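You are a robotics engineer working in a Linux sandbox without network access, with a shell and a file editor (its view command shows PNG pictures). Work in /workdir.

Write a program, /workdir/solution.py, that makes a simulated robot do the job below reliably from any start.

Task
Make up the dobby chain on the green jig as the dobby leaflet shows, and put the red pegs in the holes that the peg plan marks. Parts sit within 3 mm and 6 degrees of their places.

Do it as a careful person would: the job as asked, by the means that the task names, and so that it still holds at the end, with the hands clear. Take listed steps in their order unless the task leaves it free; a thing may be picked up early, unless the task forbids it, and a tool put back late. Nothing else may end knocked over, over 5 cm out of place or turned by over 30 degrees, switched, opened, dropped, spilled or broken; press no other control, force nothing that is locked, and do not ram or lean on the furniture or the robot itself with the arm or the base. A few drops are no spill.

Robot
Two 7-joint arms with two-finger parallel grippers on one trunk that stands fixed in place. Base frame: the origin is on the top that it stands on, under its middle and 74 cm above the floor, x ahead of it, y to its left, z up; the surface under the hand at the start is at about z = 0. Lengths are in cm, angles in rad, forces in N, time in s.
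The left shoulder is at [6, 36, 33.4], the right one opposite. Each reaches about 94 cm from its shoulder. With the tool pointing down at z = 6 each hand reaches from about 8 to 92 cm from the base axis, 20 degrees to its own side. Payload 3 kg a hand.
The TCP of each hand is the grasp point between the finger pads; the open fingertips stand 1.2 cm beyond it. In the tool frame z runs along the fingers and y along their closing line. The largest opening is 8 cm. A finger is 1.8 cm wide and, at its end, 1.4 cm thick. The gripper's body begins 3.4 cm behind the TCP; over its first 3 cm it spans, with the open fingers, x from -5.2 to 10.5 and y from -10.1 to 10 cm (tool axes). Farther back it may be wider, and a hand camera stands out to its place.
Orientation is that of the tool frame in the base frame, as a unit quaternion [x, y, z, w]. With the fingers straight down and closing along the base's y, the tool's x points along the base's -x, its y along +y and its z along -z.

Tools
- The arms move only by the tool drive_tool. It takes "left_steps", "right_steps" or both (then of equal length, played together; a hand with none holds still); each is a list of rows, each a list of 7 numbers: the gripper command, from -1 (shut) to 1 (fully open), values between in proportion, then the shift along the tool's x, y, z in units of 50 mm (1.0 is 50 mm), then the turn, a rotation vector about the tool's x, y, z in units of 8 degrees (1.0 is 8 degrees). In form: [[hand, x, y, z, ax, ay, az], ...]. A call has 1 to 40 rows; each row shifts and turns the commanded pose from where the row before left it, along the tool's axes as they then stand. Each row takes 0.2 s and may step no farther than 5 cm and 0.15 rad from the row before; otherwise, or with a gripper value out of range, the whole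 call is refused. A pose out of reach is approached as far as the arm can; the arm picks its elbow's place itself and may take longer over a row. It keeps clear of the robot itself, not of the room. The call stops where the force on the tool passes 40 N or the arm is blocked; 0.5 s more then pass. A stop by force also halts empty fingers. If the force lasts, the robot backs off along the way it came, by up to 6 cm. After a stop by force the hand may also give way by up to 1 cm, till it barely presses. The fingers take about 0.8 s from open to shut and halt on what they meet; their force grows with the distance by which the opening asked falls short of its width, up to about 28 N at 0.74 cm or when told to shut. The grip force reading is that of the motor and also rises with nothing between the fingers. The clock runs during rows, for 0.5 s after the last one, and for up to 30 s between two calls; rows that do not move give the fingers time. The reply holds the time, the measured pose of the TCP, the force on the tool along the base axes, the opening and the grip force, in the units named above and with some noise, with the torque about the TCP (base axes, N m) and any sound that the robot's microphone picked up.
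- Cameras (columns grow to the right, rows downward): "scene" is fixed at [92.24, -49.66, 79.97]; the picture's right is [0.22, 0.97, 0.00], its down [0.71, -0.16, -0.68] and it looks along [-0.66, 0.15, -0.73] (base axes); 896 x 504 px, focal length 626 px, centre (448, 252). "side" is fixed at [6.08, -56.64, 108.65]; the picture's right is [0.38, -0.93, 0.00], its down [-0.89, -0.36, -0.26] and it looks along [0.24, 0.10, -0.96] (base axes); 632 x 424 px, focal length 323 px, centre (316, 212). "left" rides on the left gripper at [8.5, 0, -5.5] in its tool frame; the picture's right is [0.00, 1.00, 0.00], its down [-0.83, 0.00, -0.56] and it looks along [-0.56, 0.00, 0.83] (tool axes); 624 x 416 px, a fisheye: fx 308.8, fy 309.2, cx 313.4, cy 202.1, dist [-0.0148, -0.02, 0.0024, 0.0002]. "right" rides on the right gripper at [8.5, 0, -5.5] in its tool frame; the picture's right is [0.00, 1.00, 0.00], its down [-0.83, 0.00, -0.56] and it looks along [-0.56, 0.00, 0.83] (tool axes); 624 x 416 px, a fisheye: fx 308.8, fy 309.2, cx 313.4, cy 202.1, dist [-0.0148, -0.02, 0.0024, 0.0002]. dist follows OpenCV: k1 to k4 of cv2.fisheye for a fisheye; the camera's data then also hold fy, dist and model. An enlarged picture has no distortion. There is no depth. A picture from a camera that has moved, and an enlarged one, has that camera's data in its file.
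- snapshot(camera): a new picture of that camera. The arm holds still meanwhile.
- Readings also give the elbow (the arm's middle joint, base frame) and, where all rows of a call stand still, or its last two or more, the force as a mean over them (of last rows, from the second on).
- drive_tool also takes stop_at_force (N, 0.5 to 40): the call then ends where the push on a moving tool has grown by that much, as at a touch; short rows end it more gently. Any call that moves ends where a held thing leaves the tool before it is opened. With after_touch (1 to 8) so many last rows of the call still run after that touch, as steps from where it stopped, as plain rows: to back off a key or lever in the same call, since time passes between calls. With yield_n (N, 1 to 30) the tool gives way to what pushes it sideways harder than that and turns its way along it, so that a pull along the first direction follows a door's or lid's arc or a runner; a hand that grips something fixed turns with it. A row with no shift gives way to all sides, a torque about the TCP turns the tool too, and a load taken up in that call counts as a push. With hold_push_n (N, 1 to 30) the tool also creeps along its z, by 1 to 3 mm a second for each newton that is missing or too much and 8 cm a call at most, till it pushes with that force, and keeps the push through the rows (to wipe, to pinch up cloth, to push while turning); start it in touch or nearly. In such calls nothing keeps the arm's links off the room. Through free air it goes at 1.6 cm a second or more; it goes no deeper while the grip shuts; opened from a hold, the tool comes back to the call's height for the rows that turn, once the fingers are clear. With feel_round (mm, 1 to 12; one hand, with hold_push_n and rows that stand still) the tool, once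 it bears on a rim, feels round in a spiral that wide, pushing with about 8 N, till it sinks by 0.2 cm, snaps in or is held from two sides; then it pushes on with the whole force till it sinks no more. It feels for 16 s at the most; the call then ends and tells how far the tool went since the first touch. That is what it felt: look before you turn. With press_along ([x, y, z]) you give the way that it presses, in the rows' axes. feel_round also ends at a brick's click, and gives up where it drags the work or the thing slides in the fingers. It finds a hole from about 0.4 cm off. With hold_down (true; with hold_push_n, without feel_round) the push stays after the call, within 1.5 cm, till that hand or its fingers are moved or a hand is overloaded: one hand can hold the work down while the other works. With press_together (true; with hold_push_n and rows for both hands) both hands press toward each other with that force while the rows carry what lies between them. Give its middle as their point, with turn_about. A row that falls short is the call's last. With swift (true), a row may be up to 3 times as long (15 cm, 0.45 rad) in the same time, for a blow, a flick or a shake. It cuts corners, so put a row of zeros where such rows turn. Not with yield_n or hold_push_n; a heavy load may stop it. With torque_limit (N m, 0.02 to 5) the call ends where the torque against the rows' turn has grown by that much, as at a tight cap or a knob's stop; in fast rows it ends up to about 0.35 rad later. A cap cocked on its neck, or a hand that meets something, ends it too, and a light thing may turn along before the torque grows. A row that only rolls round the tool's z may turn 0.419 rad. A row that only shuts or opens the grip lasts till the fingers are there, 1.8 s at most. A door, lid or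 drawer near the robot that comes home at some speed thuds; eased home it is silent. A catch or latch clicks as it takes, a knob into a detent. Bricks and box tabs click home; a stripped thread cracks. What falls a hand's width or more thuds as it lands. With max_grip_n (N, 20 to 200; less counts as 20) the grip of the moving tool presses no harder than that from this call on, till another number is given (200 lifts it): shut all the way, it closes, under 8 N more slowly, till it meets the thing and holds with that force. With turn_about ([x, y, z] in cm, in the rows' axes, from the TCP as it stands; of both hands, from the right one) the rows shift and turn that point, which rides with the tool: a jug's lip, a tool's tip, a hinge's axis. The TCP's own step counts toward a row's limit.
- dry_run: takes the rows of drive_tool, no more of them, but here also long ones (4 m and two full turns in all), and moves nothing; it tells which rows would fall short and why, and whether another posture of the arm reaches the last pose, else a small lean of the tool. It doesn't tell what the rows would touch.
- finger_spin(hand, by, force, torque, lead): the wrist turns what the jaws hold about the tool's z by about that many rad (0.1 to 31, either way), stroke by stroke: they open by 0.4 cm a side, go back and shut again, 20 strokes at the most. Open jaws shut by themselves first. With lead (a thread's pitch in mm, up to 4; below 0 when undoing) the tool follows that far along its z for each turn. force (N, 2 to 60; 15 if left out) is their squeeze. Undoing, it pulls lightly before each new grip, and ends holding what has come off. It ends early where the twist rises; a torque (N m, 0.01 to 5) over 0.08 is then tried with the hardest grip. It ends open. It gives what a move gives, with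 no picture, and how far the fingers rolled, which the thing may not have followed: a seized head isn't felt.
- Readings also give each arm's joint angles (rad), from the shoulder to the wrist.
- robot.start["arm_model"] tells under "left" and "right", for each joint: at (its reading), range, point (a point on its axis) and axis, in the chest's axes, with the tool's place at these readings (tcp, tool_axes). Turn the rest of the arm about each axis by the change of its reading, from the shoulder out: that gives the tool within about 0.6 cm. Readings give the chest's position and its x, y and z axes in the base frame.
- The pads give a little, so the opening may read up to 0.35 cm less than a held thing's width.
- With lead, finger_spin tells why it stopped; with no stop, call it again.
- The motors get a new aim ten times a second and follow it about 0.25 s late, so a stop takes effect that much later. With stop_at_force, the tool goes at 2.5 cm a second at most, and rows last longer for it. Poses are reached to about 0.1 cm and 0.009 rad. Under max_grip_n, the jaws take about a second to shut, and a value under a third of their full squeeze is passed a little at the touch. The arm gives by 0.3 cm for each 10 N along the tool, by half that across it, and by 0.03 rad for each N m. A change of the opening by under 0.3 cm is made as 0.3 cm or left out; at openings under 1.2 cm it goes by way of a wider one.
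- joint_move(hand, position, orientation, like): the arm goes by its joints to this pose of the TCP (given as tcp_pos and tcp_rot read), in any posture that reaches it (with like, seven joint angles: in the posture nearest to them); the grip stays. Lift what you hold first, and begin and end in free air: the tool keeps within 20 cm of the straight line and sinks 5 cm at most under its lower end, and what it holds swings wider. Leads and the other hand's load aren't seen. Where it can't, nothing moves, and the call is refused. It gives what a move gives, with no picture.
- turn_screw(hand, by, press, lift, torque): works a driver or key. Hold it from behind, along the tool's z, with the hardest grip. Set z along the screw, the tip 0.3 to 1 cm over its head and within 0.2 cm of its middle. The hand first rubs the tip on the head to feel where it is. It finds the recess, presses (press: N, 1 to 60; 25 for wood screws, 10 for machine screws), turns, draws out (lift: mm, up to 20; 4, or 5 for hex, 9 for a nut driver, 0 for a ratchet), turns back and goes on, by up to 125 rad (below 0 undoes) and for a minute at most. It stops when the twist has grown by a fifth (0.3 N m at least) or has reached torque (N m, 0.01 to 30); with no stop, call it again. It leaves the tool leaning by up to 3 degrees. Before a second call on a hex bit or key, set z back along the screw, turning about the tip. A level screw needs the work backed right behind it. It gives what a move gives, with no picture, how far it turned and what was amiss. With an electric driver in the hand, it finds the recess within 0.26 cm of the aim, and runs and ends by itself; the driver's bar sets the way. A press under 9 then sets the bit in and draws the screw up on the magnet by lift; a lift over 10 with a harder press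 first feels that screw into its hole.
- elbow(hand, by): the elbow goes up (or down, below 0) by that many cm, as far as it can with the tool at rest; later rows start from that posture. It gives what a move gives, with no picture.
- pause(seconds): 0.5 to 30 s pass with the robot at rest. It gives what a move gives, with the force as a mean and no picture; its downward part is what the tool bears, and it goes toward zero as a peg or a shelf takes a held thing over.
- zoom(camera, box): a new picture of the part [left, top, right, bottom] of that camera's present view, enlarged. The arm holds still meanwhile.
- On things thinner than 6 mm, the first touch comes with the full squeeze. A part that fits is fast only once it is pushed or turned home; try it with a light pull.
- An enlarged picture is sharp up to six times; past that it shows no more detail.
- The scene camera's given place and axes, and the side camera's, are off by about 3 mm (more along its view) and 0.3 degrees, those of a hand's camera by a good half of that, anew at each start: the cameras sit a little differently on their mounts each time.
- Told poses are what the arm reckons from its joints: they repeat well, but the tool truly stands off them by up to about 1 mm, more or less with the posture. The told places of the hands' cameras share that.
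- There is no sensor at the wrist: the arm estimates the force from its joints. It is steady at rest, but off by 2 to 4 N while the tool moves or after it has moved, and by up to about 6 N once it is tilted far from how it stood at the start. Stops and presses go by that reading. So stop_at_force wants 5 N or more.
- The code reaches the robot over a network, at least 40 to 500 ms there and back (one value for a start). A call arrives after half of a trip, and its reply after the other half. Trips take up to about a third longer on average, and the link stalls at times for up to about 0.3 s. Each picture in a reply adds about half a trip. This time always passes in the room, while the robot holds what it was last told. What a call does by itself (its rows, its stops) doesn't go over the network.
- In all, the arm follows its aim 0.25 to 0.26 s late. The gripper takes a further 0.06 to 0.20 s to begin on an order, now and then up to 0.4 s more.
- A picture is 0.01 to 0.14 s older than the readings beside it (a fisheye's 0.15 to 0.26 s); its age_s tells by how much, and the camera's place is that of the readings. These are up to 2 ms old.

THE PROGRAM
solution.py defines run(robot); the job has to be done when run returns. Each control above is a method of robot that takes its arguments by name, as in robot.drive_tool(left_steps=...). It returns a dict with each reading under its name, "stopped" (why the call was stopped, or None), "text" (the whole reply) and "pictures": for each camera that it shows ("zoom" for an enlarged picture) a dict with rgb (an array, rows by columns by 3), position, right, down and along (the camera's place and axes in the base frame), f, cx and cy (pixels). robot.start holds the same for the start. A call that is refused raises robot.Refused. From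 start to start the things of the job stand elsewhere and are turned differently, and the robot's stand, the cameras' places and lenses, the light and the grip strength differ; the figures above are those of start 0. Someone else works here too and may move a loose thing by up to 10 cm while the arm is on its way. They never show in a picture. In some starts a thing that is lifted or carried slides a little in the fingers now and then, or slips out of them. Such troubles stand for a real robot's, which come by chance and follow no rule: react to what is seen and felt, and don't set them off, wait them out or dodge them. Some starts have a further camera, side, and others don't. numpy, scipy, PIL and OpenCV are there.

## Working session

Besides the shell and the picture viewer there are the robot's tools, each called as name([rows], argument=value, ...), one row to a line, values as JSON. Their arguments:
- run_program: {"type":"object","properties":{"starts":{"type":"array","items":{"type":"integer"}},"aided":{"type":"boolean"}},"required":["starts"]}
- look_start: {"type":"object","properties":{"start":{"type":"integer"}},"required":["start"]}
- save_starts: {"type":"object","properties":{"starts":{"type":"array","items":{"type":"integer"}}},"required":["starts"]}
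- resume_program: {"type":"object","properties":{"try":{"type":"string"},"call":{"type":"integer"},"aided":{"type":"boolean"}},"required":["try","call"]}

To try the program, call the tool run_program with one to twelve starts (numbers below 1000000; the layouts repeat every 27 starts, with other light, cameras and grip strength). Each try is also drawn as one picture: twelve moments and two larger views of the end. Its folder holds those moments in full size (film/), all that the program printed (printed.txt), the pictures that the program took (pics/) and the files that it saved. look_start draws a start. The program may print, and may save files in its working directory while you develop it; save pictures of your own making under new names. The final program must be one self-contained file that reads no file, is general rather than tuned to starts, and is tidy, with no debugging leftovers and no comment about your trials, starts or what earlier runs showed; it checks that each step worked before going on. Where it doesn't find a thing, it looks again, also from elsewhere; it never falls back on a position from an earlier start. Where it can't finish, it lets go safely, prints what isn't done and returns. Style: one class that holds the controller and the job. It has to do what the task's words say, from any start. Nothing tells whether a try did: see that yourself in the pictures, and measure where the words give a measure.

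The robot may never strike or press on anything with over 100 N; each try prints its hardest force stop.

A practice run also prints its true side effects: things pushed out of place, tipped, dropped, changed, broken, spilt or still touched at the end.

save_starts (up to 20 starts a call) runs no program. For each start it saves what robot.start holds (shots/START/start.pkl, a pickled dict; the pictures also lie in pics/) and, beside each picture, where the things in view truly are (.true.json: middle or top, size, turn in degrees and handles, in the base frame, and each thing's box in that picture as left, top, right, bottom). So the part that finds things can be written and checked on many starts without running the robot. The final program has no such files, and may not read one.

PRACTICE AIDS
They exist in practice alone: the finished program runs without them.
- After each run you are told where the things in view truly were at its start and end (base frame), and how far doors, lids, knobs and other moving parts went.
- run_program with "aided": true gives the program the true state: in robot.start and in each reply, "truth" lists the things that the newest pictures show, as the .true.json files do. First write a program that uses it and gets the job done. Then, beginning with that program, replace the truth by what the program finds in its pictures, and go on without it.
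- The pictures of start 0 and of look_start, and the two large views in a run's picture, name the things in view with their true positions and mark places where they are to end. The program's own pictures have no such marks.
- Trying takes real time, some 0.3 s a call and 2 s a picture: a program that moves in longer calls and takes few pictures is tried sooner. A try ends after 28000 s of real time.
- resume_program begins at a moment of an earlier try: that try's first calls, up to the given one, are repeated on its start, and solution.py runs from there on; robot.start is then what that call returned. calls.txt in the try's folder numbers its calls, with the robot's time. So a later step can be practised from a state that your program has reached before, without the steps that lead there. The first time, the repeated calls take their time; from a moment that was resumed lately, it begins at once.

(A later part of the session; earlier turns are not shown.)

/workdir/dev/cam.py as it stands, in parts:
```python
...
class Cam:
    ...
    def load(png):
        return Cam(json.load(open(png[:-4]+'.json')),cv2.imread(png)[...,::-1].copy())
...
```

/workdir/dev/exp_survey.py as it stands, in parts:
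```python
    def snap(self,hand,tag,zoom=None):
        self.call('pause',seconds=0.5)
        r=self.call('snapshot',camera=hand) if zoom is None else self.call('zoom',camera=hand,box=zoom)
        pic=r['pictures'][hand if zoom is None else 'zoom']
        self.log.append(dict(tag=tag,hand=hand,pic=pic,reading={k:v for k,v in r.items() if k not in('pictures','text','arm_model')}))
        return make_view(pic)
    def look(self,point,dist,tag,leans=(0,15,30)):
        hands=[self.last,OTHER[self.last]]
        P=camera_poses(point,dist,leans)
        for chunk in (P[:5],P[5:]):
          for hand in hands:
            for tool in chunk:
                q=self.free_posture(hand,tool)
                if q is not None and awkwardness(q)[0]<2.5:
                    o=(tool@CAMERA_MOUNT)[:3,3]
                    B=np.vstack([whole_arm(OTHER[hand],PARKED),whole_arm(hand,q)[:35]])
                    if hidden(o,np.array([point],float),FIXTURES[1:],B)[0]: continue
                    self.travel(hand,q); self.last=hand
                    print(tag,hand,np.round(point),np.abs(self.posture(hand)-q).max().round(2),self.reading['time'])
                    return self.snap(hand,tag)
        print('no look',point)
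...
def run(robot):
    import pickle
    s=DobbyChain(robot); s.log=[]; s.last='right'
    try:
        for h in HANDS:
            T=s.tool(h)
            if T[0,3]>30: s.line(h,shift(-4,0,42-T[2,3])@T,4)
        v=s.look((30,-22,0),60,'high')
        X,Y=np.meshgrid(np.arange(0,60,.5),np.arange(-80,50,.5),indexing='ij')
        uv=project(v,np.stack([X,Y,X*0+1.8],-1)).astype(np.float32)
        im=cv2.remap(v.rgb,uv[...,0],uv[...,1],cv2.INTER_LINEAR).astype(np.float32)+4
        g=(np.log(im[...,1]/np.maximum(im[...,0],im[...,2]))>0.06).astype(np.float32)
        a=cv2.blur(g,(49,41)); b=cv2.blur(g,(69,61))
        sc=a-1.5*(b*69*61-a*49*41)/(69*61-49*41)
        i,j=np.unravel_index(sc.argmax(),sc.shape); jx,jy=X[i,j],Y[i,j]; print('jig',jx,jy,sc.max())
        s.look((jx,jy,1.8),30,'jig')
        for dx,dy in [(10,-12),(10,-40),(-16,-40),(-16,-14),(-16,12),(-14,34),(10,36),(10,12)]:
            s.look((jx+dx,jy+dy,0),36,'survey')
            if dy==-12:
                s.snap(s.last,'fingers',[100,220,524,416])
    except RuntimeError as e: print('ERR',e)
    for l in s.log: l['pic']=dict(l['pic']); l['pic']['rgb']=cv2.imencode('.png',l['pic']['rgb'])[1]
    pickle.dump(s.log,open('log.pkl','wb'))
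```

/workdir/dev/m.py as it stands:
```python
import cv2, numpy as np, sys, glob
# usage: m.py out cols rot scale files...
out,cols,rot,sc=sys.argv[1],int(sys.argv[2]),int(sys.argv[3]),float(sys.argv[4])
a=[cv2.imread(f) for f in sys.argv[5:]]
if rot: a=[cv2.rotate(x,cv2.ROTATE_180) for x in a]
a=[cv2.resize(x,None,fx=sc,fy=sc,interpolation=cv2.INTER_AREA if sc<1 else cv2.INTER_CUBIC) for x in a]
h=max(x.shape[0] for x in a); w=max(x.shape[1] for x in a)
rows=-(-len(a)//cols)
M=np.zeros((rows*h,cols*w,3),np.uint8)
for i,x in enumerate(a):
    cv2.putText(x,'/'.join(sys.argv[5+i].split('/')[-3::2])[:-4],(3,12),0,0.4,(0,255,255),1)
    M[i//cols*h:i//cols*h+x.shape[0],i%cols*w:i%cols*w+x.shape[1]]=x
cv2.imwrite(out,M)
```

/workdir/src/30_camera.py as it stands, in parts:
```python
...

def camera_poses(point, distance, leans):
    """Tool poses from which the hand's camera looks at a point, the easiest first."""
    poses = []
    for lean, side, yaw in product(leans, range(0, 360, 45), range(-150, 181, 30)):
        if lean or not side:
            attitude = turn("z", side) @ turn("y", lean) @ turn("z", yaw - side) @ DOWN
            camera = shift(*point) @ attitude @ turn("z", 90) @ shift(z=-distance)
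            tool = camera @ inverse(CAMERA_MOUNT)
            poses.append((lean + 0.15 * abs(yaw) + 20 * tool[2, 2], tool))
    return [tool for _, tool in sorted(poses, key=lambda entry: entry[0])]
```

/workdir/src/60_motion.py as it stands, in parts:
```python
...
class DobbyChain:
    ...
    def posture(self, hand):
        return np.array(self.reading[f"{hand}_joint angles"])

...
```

run_program(starts=[0,1], aided=true)

```text
start 0: the program ran to its end; ended at 50 s after 37 calls; force stops 0; side effects: none; picture: runs/012_start0/film.png
truly, at the start (base frame, cm): dobby lag middle [30.5, -15.0, 0.9], turned 3.0 degrees; dobby lag middle [29.1, -8.2, 0.9], turned 3.0 degrees; dobby lag middle [37.7, -3.0, 0.9], turned 0.0 degrees; dobby lag middle [19.4, 4.1, 0.9], turned 10.0 degrees; brass link middle [19.9, -67.0, 1.1], turned -160.0 degrees; brass link middle [20.1, -42.8, 1.1], turned -33.0 degrees; brass link middle [46.6, -66.7, 1.1], turned 80.0 degrees; brass link middle [17.7, -51.8, 1.1], turned 53.0 degrees; brass link middle [14.9, -64.7, 1.1], turned -19.0 degrees; brass link middle [28.3, -77.2, 1.1], turned 118.0 degrees; dobby peg middle [26.5, -48.4, 1.8], turned -122.0 degrees; dobby peg middle [18.4, -32.4, 0.6], turned 94.0 degrees; dobby peg middle [43.8, -45.4, 1.8], turned 15.0 degrees; dobby peg middle [48.0, -42.0, 1.8], turned 132.0 degrees; dobby peg middle [48.1, -76.0, 1.8], turned -118.0 degrees; dobby peg middle [26.9, -82.0, 1.8], turned 27.0 degrees
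truly, at the end (base frame, cm): dobby lag middle [30.5, -15.0, 0.9], turned 3.0 degrees; dobby lag middle [29.1, -8.2, 0.9], turned 3.0 degrees; dobby lag middle [37.7, -3.0, 0.9], turned 0.0 degrees; dobby lag middle [19.4, 4.1, 0.9], turned 10.0 degrees; brass link middle [19.9, -67.0, 1.1], turned -160.0 degrees; brass link middle [20.1, -42.8, 1.1], turned -33.0 degrees; brass link middle [46.6, -66.7, 1.1], turned 80.0 degrees; brass link middle [17.7, -51.8, 1.1], turned 53.0 degrees; brass link middle [14.9, -64.7, 1.1], turned -19.0 degrees; brass link middle [28.3, -77.2, 1.1], turned 118.0 degrees; dobby peg middle [26.5, -48.4, 1.8], turned -122.0 degrees; dobby peg middle [18.4, -32.4, 0.6], turned 94.0 degrees; dobby peg middle [43.8, -45.4, 1.8], turned 15.0 degrees; dobby peg middle [48.0, -42.0, 1.8], turned 132.0 degrees; dobby peg middle [48.1, -76.0, 1.8], turned -118.0 degrees; dobby peg middle [26.9, -82.0, 1.8], turned 27.0 degrees
high right [ 30 -22   0] 0.01 11.9
jig 32.5 -33.0 0.9042332
jig right [ 32. -33.   2.] 0.02 15.6
survey right [ 42. -45.   0.] 0.03 18.6
survey right [ 42. -73.   0.] 0.09 24.5
survey right [ 16. -73.   0.] 0.0 27.9
survey right [ 16. -47.   0.] 0.01 31.5
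survey right [ 16. -21.   0.] 0.02 36.4
survey right [18.  1.  0.] 0.01 40.3
survey right [42.  3.  0.] 0.02 43.7
survey right [ 42. -21.   0.] 0.01 47.9

start 1: the program ran to its end; ended at 47 s after 37 calls; force stops 0; side effects: none; picture: runs/012_start1/film.png
truly, at the start (base frame, cm): dobby lag middle [28.5, 24.2, 0.9], turned 10.0 degrees; dobby lag middle [32.4, 31.6, 0.9], turned 6.0 degrees; dobby lag middle [33.5, 37.2, 0.9], turned 0.0 degrees; dobby lag middle [23.6, 43.2, 0.9], turned -175.0 degrees; brass link middle [19.8, -2.4, 0.6], turned 32.0 degrees; brass link middle [27.0, -37.1, 1.1], turned -58.0 degrees; brass link middle [30.9, -32.5, 1.1], turned -94.0 degrees; brass link middle [31.5, -7.4, 0.6], turned 29.0 degrees; brass link middle [50.9, -24.3, 1.1], turned -41.0 degrees; brass link middle [51.0, -4.8, 1.1], turned 179.0 degrees; dobby peg middle [41.7, -7.8, 0.6], turned -4.0 degrees; dobby peg middle [44.3, 1.0, 1.8], turned -56.0 degrees; dobby peg middle [15.1, 6.9, 1.8], turned 131.0 degrees; dobby peg middle [8.4, -8.8, 1.8], turned 136.0 degrees; dobby peg middle [16.4, -5.6, 1.8], turned 104.0 degrees; dobby peg middle [47.1, 4.7, 1.8], turned -4.0 degrees
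truly, at the end (base frame, cm): dobby lag middle [28.5, 24.2, 0.9], turned 10.0 degrees; dobby lag middle [32.4, 31.6, 0.9], turned 6.0 degrees; dobby lag middle [33.5, 37.2, 0.9], turned 0.0 degrees; dobby lag middle [23.6, 43.2, 0.9], turned -175.0 degrees; brass link middle [19.8, -2.4, 0.6], turned 32.0 degrees; brass link middle [27.0, -37.1, 1.1], turned -58.0 degrees; brass link middle [30.9, -32.5, 1.1], turned -94.0 degrees; brass link middle [31.5, -7.4, 0.6], turned 29.0 degrees; brass link middle [50.9, -24.3, 1.1], turned -41.0 degrees; brass link middle [51.0, -4.8, 1.1], turned 179.0 degrees; dobby peg middle [41.7, -7.8, 0.6], turned -4.0 degrees; dobby peg middle [44.3, 1.0, 1.8], turned -56.0 degrees; dobby peg middle [15.1, 6.9, 1.8], turned 131.0 degrees; dobby peg middle [8.4, -8.8, 1.8], turned 136.0 degrees; dobby peg middle [16.4, -5.6, 1.8], turned 104.0 degrees; dobby peg middle [47.1, 4.7, 1.8], turned -4.0 degrees
high right [ 30 -22   0] 0.02 7.9
jig 33.0 7.0 0.8598942
jig right [33.  7.  2.] 0.02 11.2
survey right [43. -5.  0.] 0.12 14.8
survey right [ 43. -33.   0.] 0.0 19.3
survey right [ 17. -33.   0.] 0.0 22.8
survey right [17. -7.  0.] 0.01 26.3
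survey right [17. 19.  0.] 0.01 29.6
survey left [19. 41.  0.] 0.01 39.8
survey left [43. 43.  0.] 0.04 42.8
survey left [43. 19.  0.] 0.01 45.9
```

```bash
cd /workdir; python3 dev/m.py dev/v.png 3 1 1 runs/012_start1/pics/0[0-9][1-9]_*.png runs/012_start1/pics/0[1-9]0_*.png; ls runs/012_start1/ runs/012_start1/pics; python3 -c "
import pickle
l=pickle.load(open('runs/012_start1/log.pkl','rb')); print(l[3]['reading'].keys()); print(l[3]['reading']['truth'][:2])"
```

```text
runs/012_start1/:
calls.txt
film
film.png
log.pkl
pics
printed.txt
solution.py

runs/012_start1/pics:
000_left.json
000_left.png
000_right.json
000_right.png
000_scene.json
000_scene.png
000_side.json
000_side.png
007_right.json
007_right.png
011_right.json
011_right.png
014_right.json
014_right.png
017_zoom.json
017_zoom.png
020_right.json
020_right.png
024_right.json
024_right.png
027_right.json
027_right.png
031_right.json
031_right.png
037_left.json
037_left.png
041_left.json
041_left.png
044_left.json
044_left.png
dict_keys(['stopped', 'time', 'left_tcp_pos', 'left_tcp_rot', 'left_contact_force', 'left_wrist_torque', 'left_width', 'left_grasp_force', 'left_joint angles', 'left_elbow', 'right_tcp_pos', 'right_tcp_rot', 'right_contact_force', 'right_wrist_torque', 'right_width', 'right_grasp_force', 'right_joint angles', 'right_elbow', 'chest position', 'chest axes', 'truth', "right joints allow a turn about the tool's z of", "left joints allow a turn about the tool's z of", 'left_mean force', 'right_mean force', 'taken', '0.91 times; it has an f, cx and cy of its own'])
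[{'name': 'dobby lag', 'centre': [28.5, 24.2, 0.9], 'size': [21.6, 2.6, 1.8], 'yaw': 10.0, 'tilt': 0, 'foot_top_z': [0.0, 1.8]}, {'name': 'dobby lag', 'centre': [32.4, 31.6, 0.9], 'size': [21.6, 2.6, 1.8], 'yaw': 6.0, 'tilt': 0, 'foot_top_z': [0.0, 1.8]}]
```

View /workdir/dev/v.png

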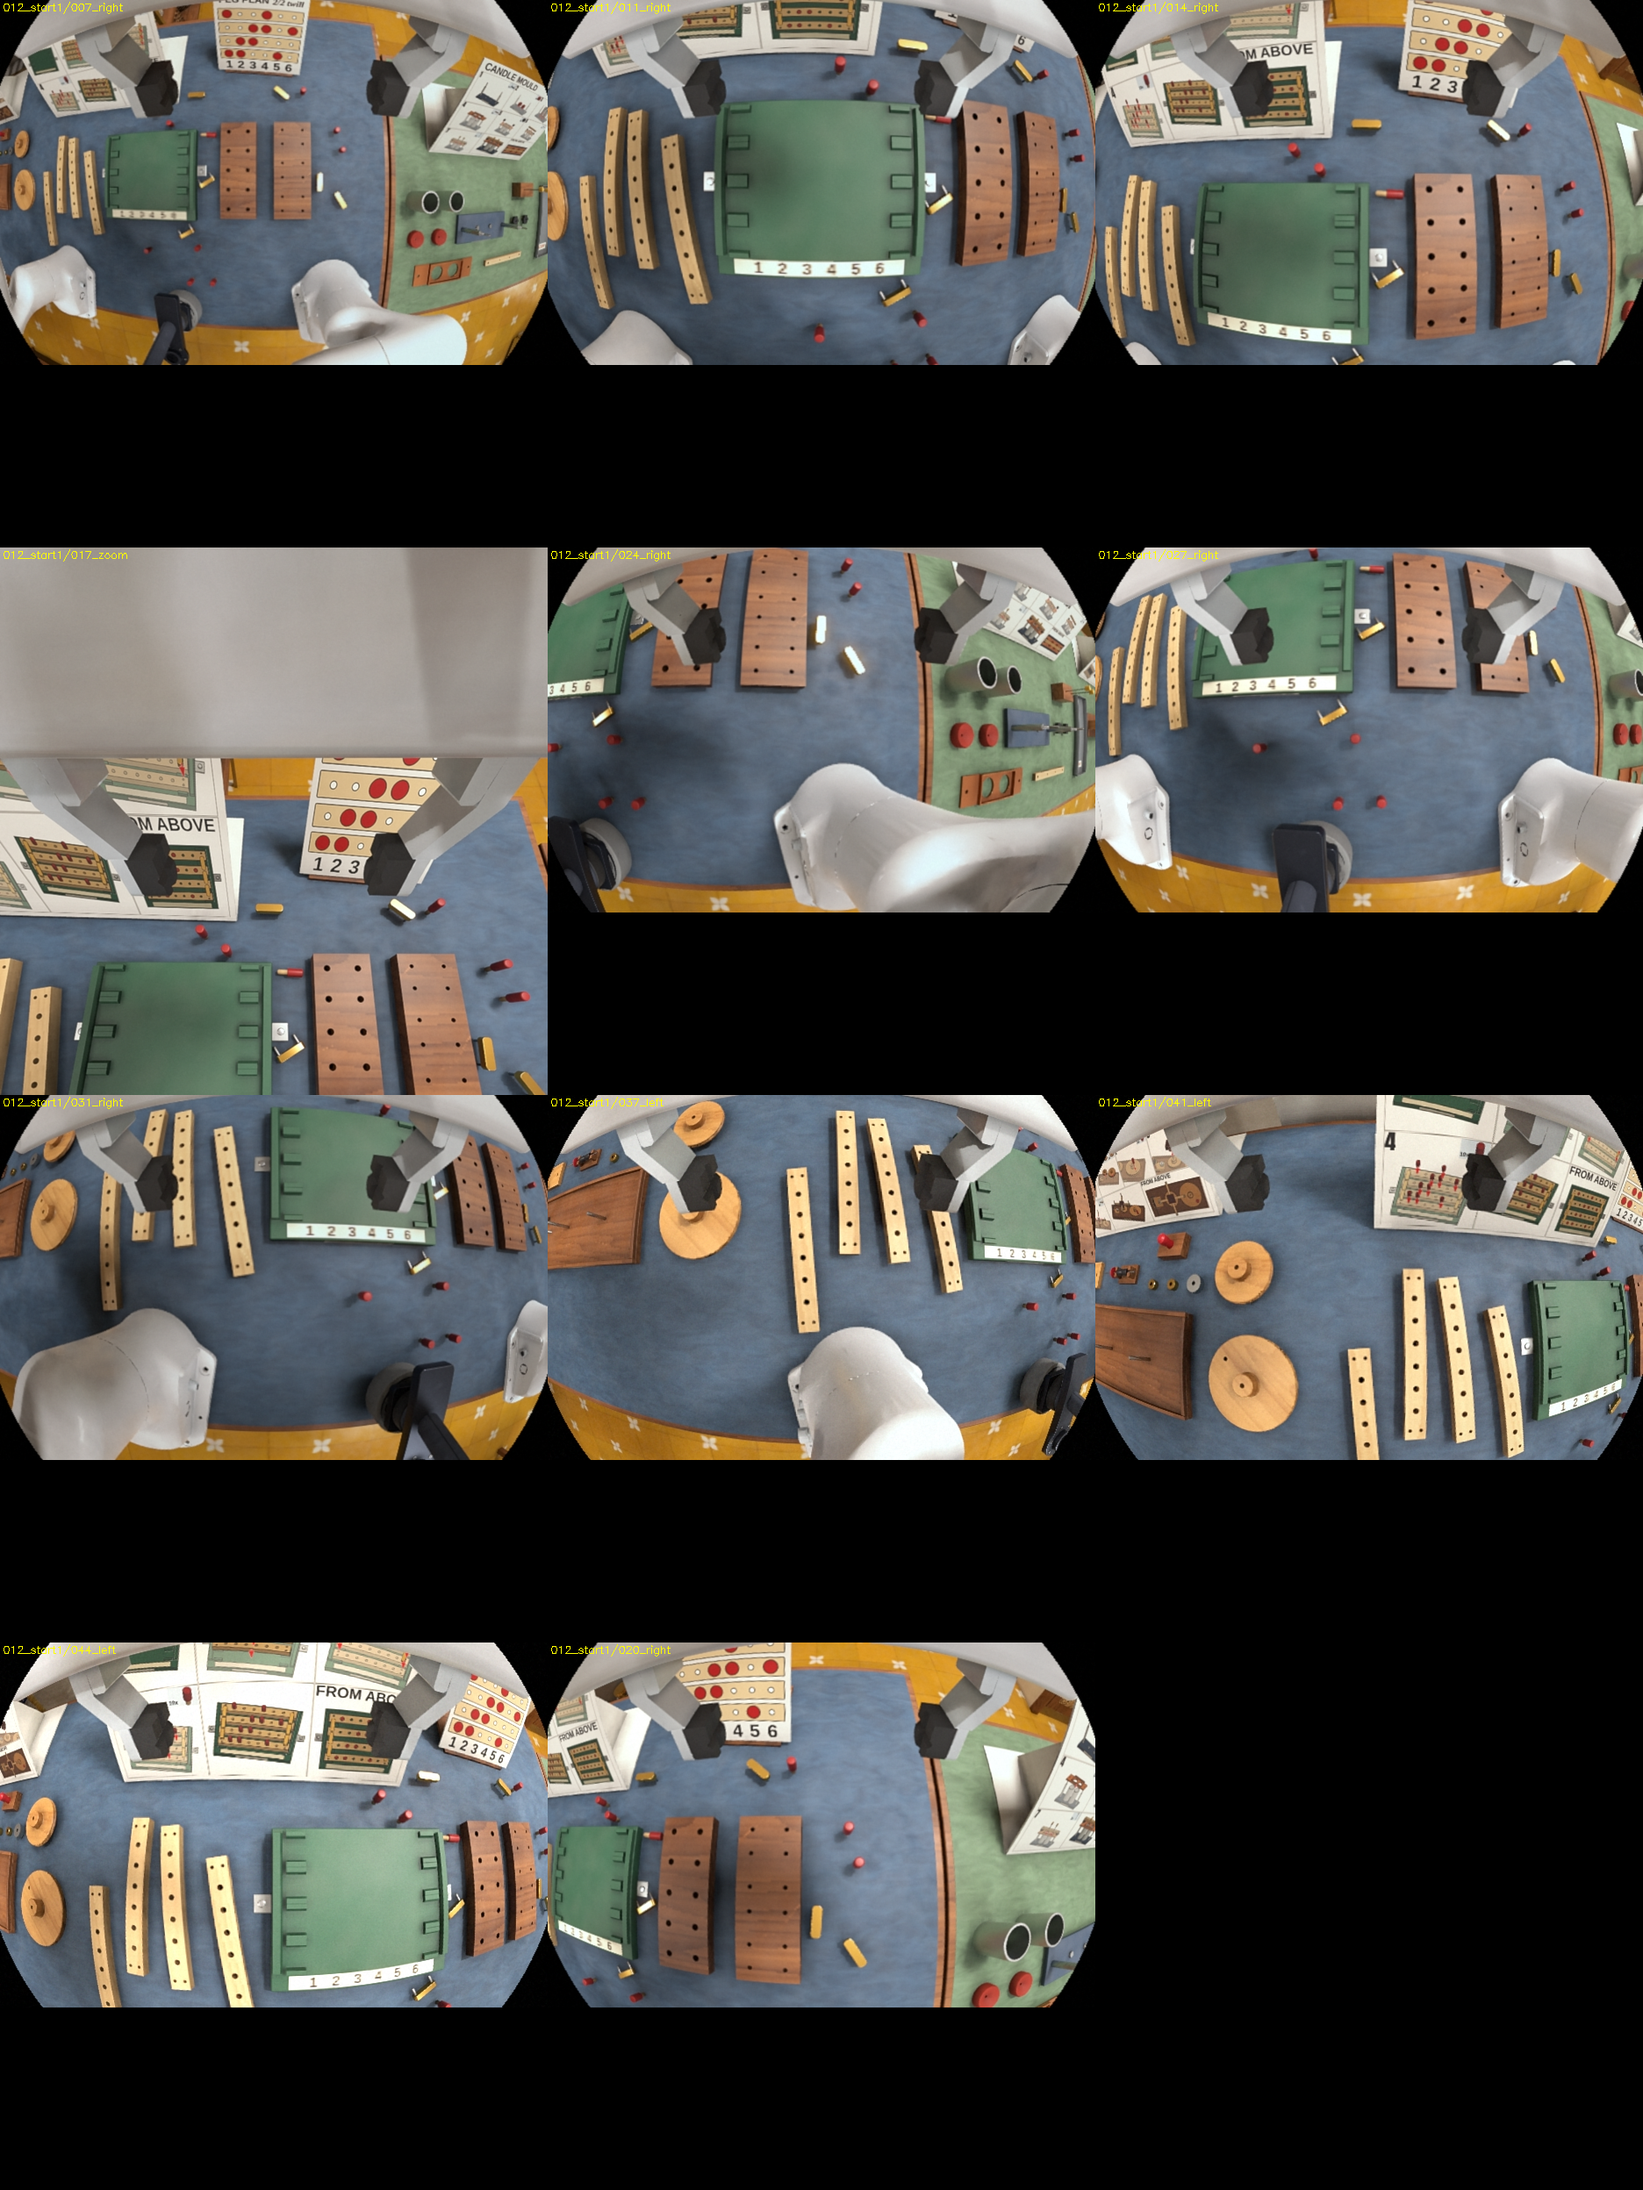

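```bash
cd /workdir; python3 - <<'EOF'
s=open('src/30_camera.py').read()
s=s.replace('''def camera_poses(point, distance, leans):
    """Tool poses from which the hand's camera looks at a point, the easiest first."""''','''def camera_poses(point, distance, leans, sides=range(0, 360, 45)):
    """Tool poses from which the hand's camera looks at a point, the easiest first.

    The camera leans away from the plumb line by one of leans, toward one of the bearings in sides.
    """''')
s=s.replace("product(leans, range(0, 360, 45), range(-150, 181, 30))","product(leans, sides, range(-150, 181, 30))").replace("if lean or not side:","if lean or side == sides[0]:")
open('src/30_camera.py','w').write(s)
s=open('dev/exp_survey.py').read()
s=s.replace("leans=(0,15,30)):","leans=(0,15,30),**k):").replace("camera_poses(point,dist,leans)","camera_poses(point,dist,leans,**k)")
s=s.replace("print(tag,hand,np.round(point),np.abs(self.posture(hand)-q).max().round(2),self.reading['time'])","pass")
s=s.replace("[(10,-12),(10,-40),(-16,-40),(-16,-14),(-16,12),(-14,34),(10,36),(10,12)]","[(12,-16),(12,-41),(-14,-42),(-16,-17),(-16,8),(-12,32),(10,34),(12,9)]").replace("0),36,'survey'","0),34,'survey'")
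s=s.replace('''            if dy==-12:
                s.snap(s.last,'fingers',[100,220,524,416])
''','''            if dy==-16:
                s.look((jx+23,jy-27,9),33,'plan',(50,40,30),sides=(180,160,200))
''')
s=s.replace("        s.look((jx,jy,1.8),30,'jig')\n","        s.look((jx,jy,1.8),30,'jig'); s.snap(s.last,'jigzoom',[168,57,458,347])\n")
open('dev/exp_survey.py','w').write(s)
EOF
cat src/10_head.py src/20_robot.py src/30_camera.py src/60_motion.py dev/exp_survey.py > solution.py; python3 dev/mock.py 0 1 12 11 18; rm log.pkl
```

```text
jig 33.5 -32.5 0.9080809
0.6714324951171875
jig 33.0 6.5 0.8045036
0.7242264747619629
jig 33.0 2.5 0.81646264
0.7513382434844971
jig 33.0 -43.5 0.8735931
0.9384527206420898
jig 33.0 -23.0 0.8963649
0.9631597995758057
```

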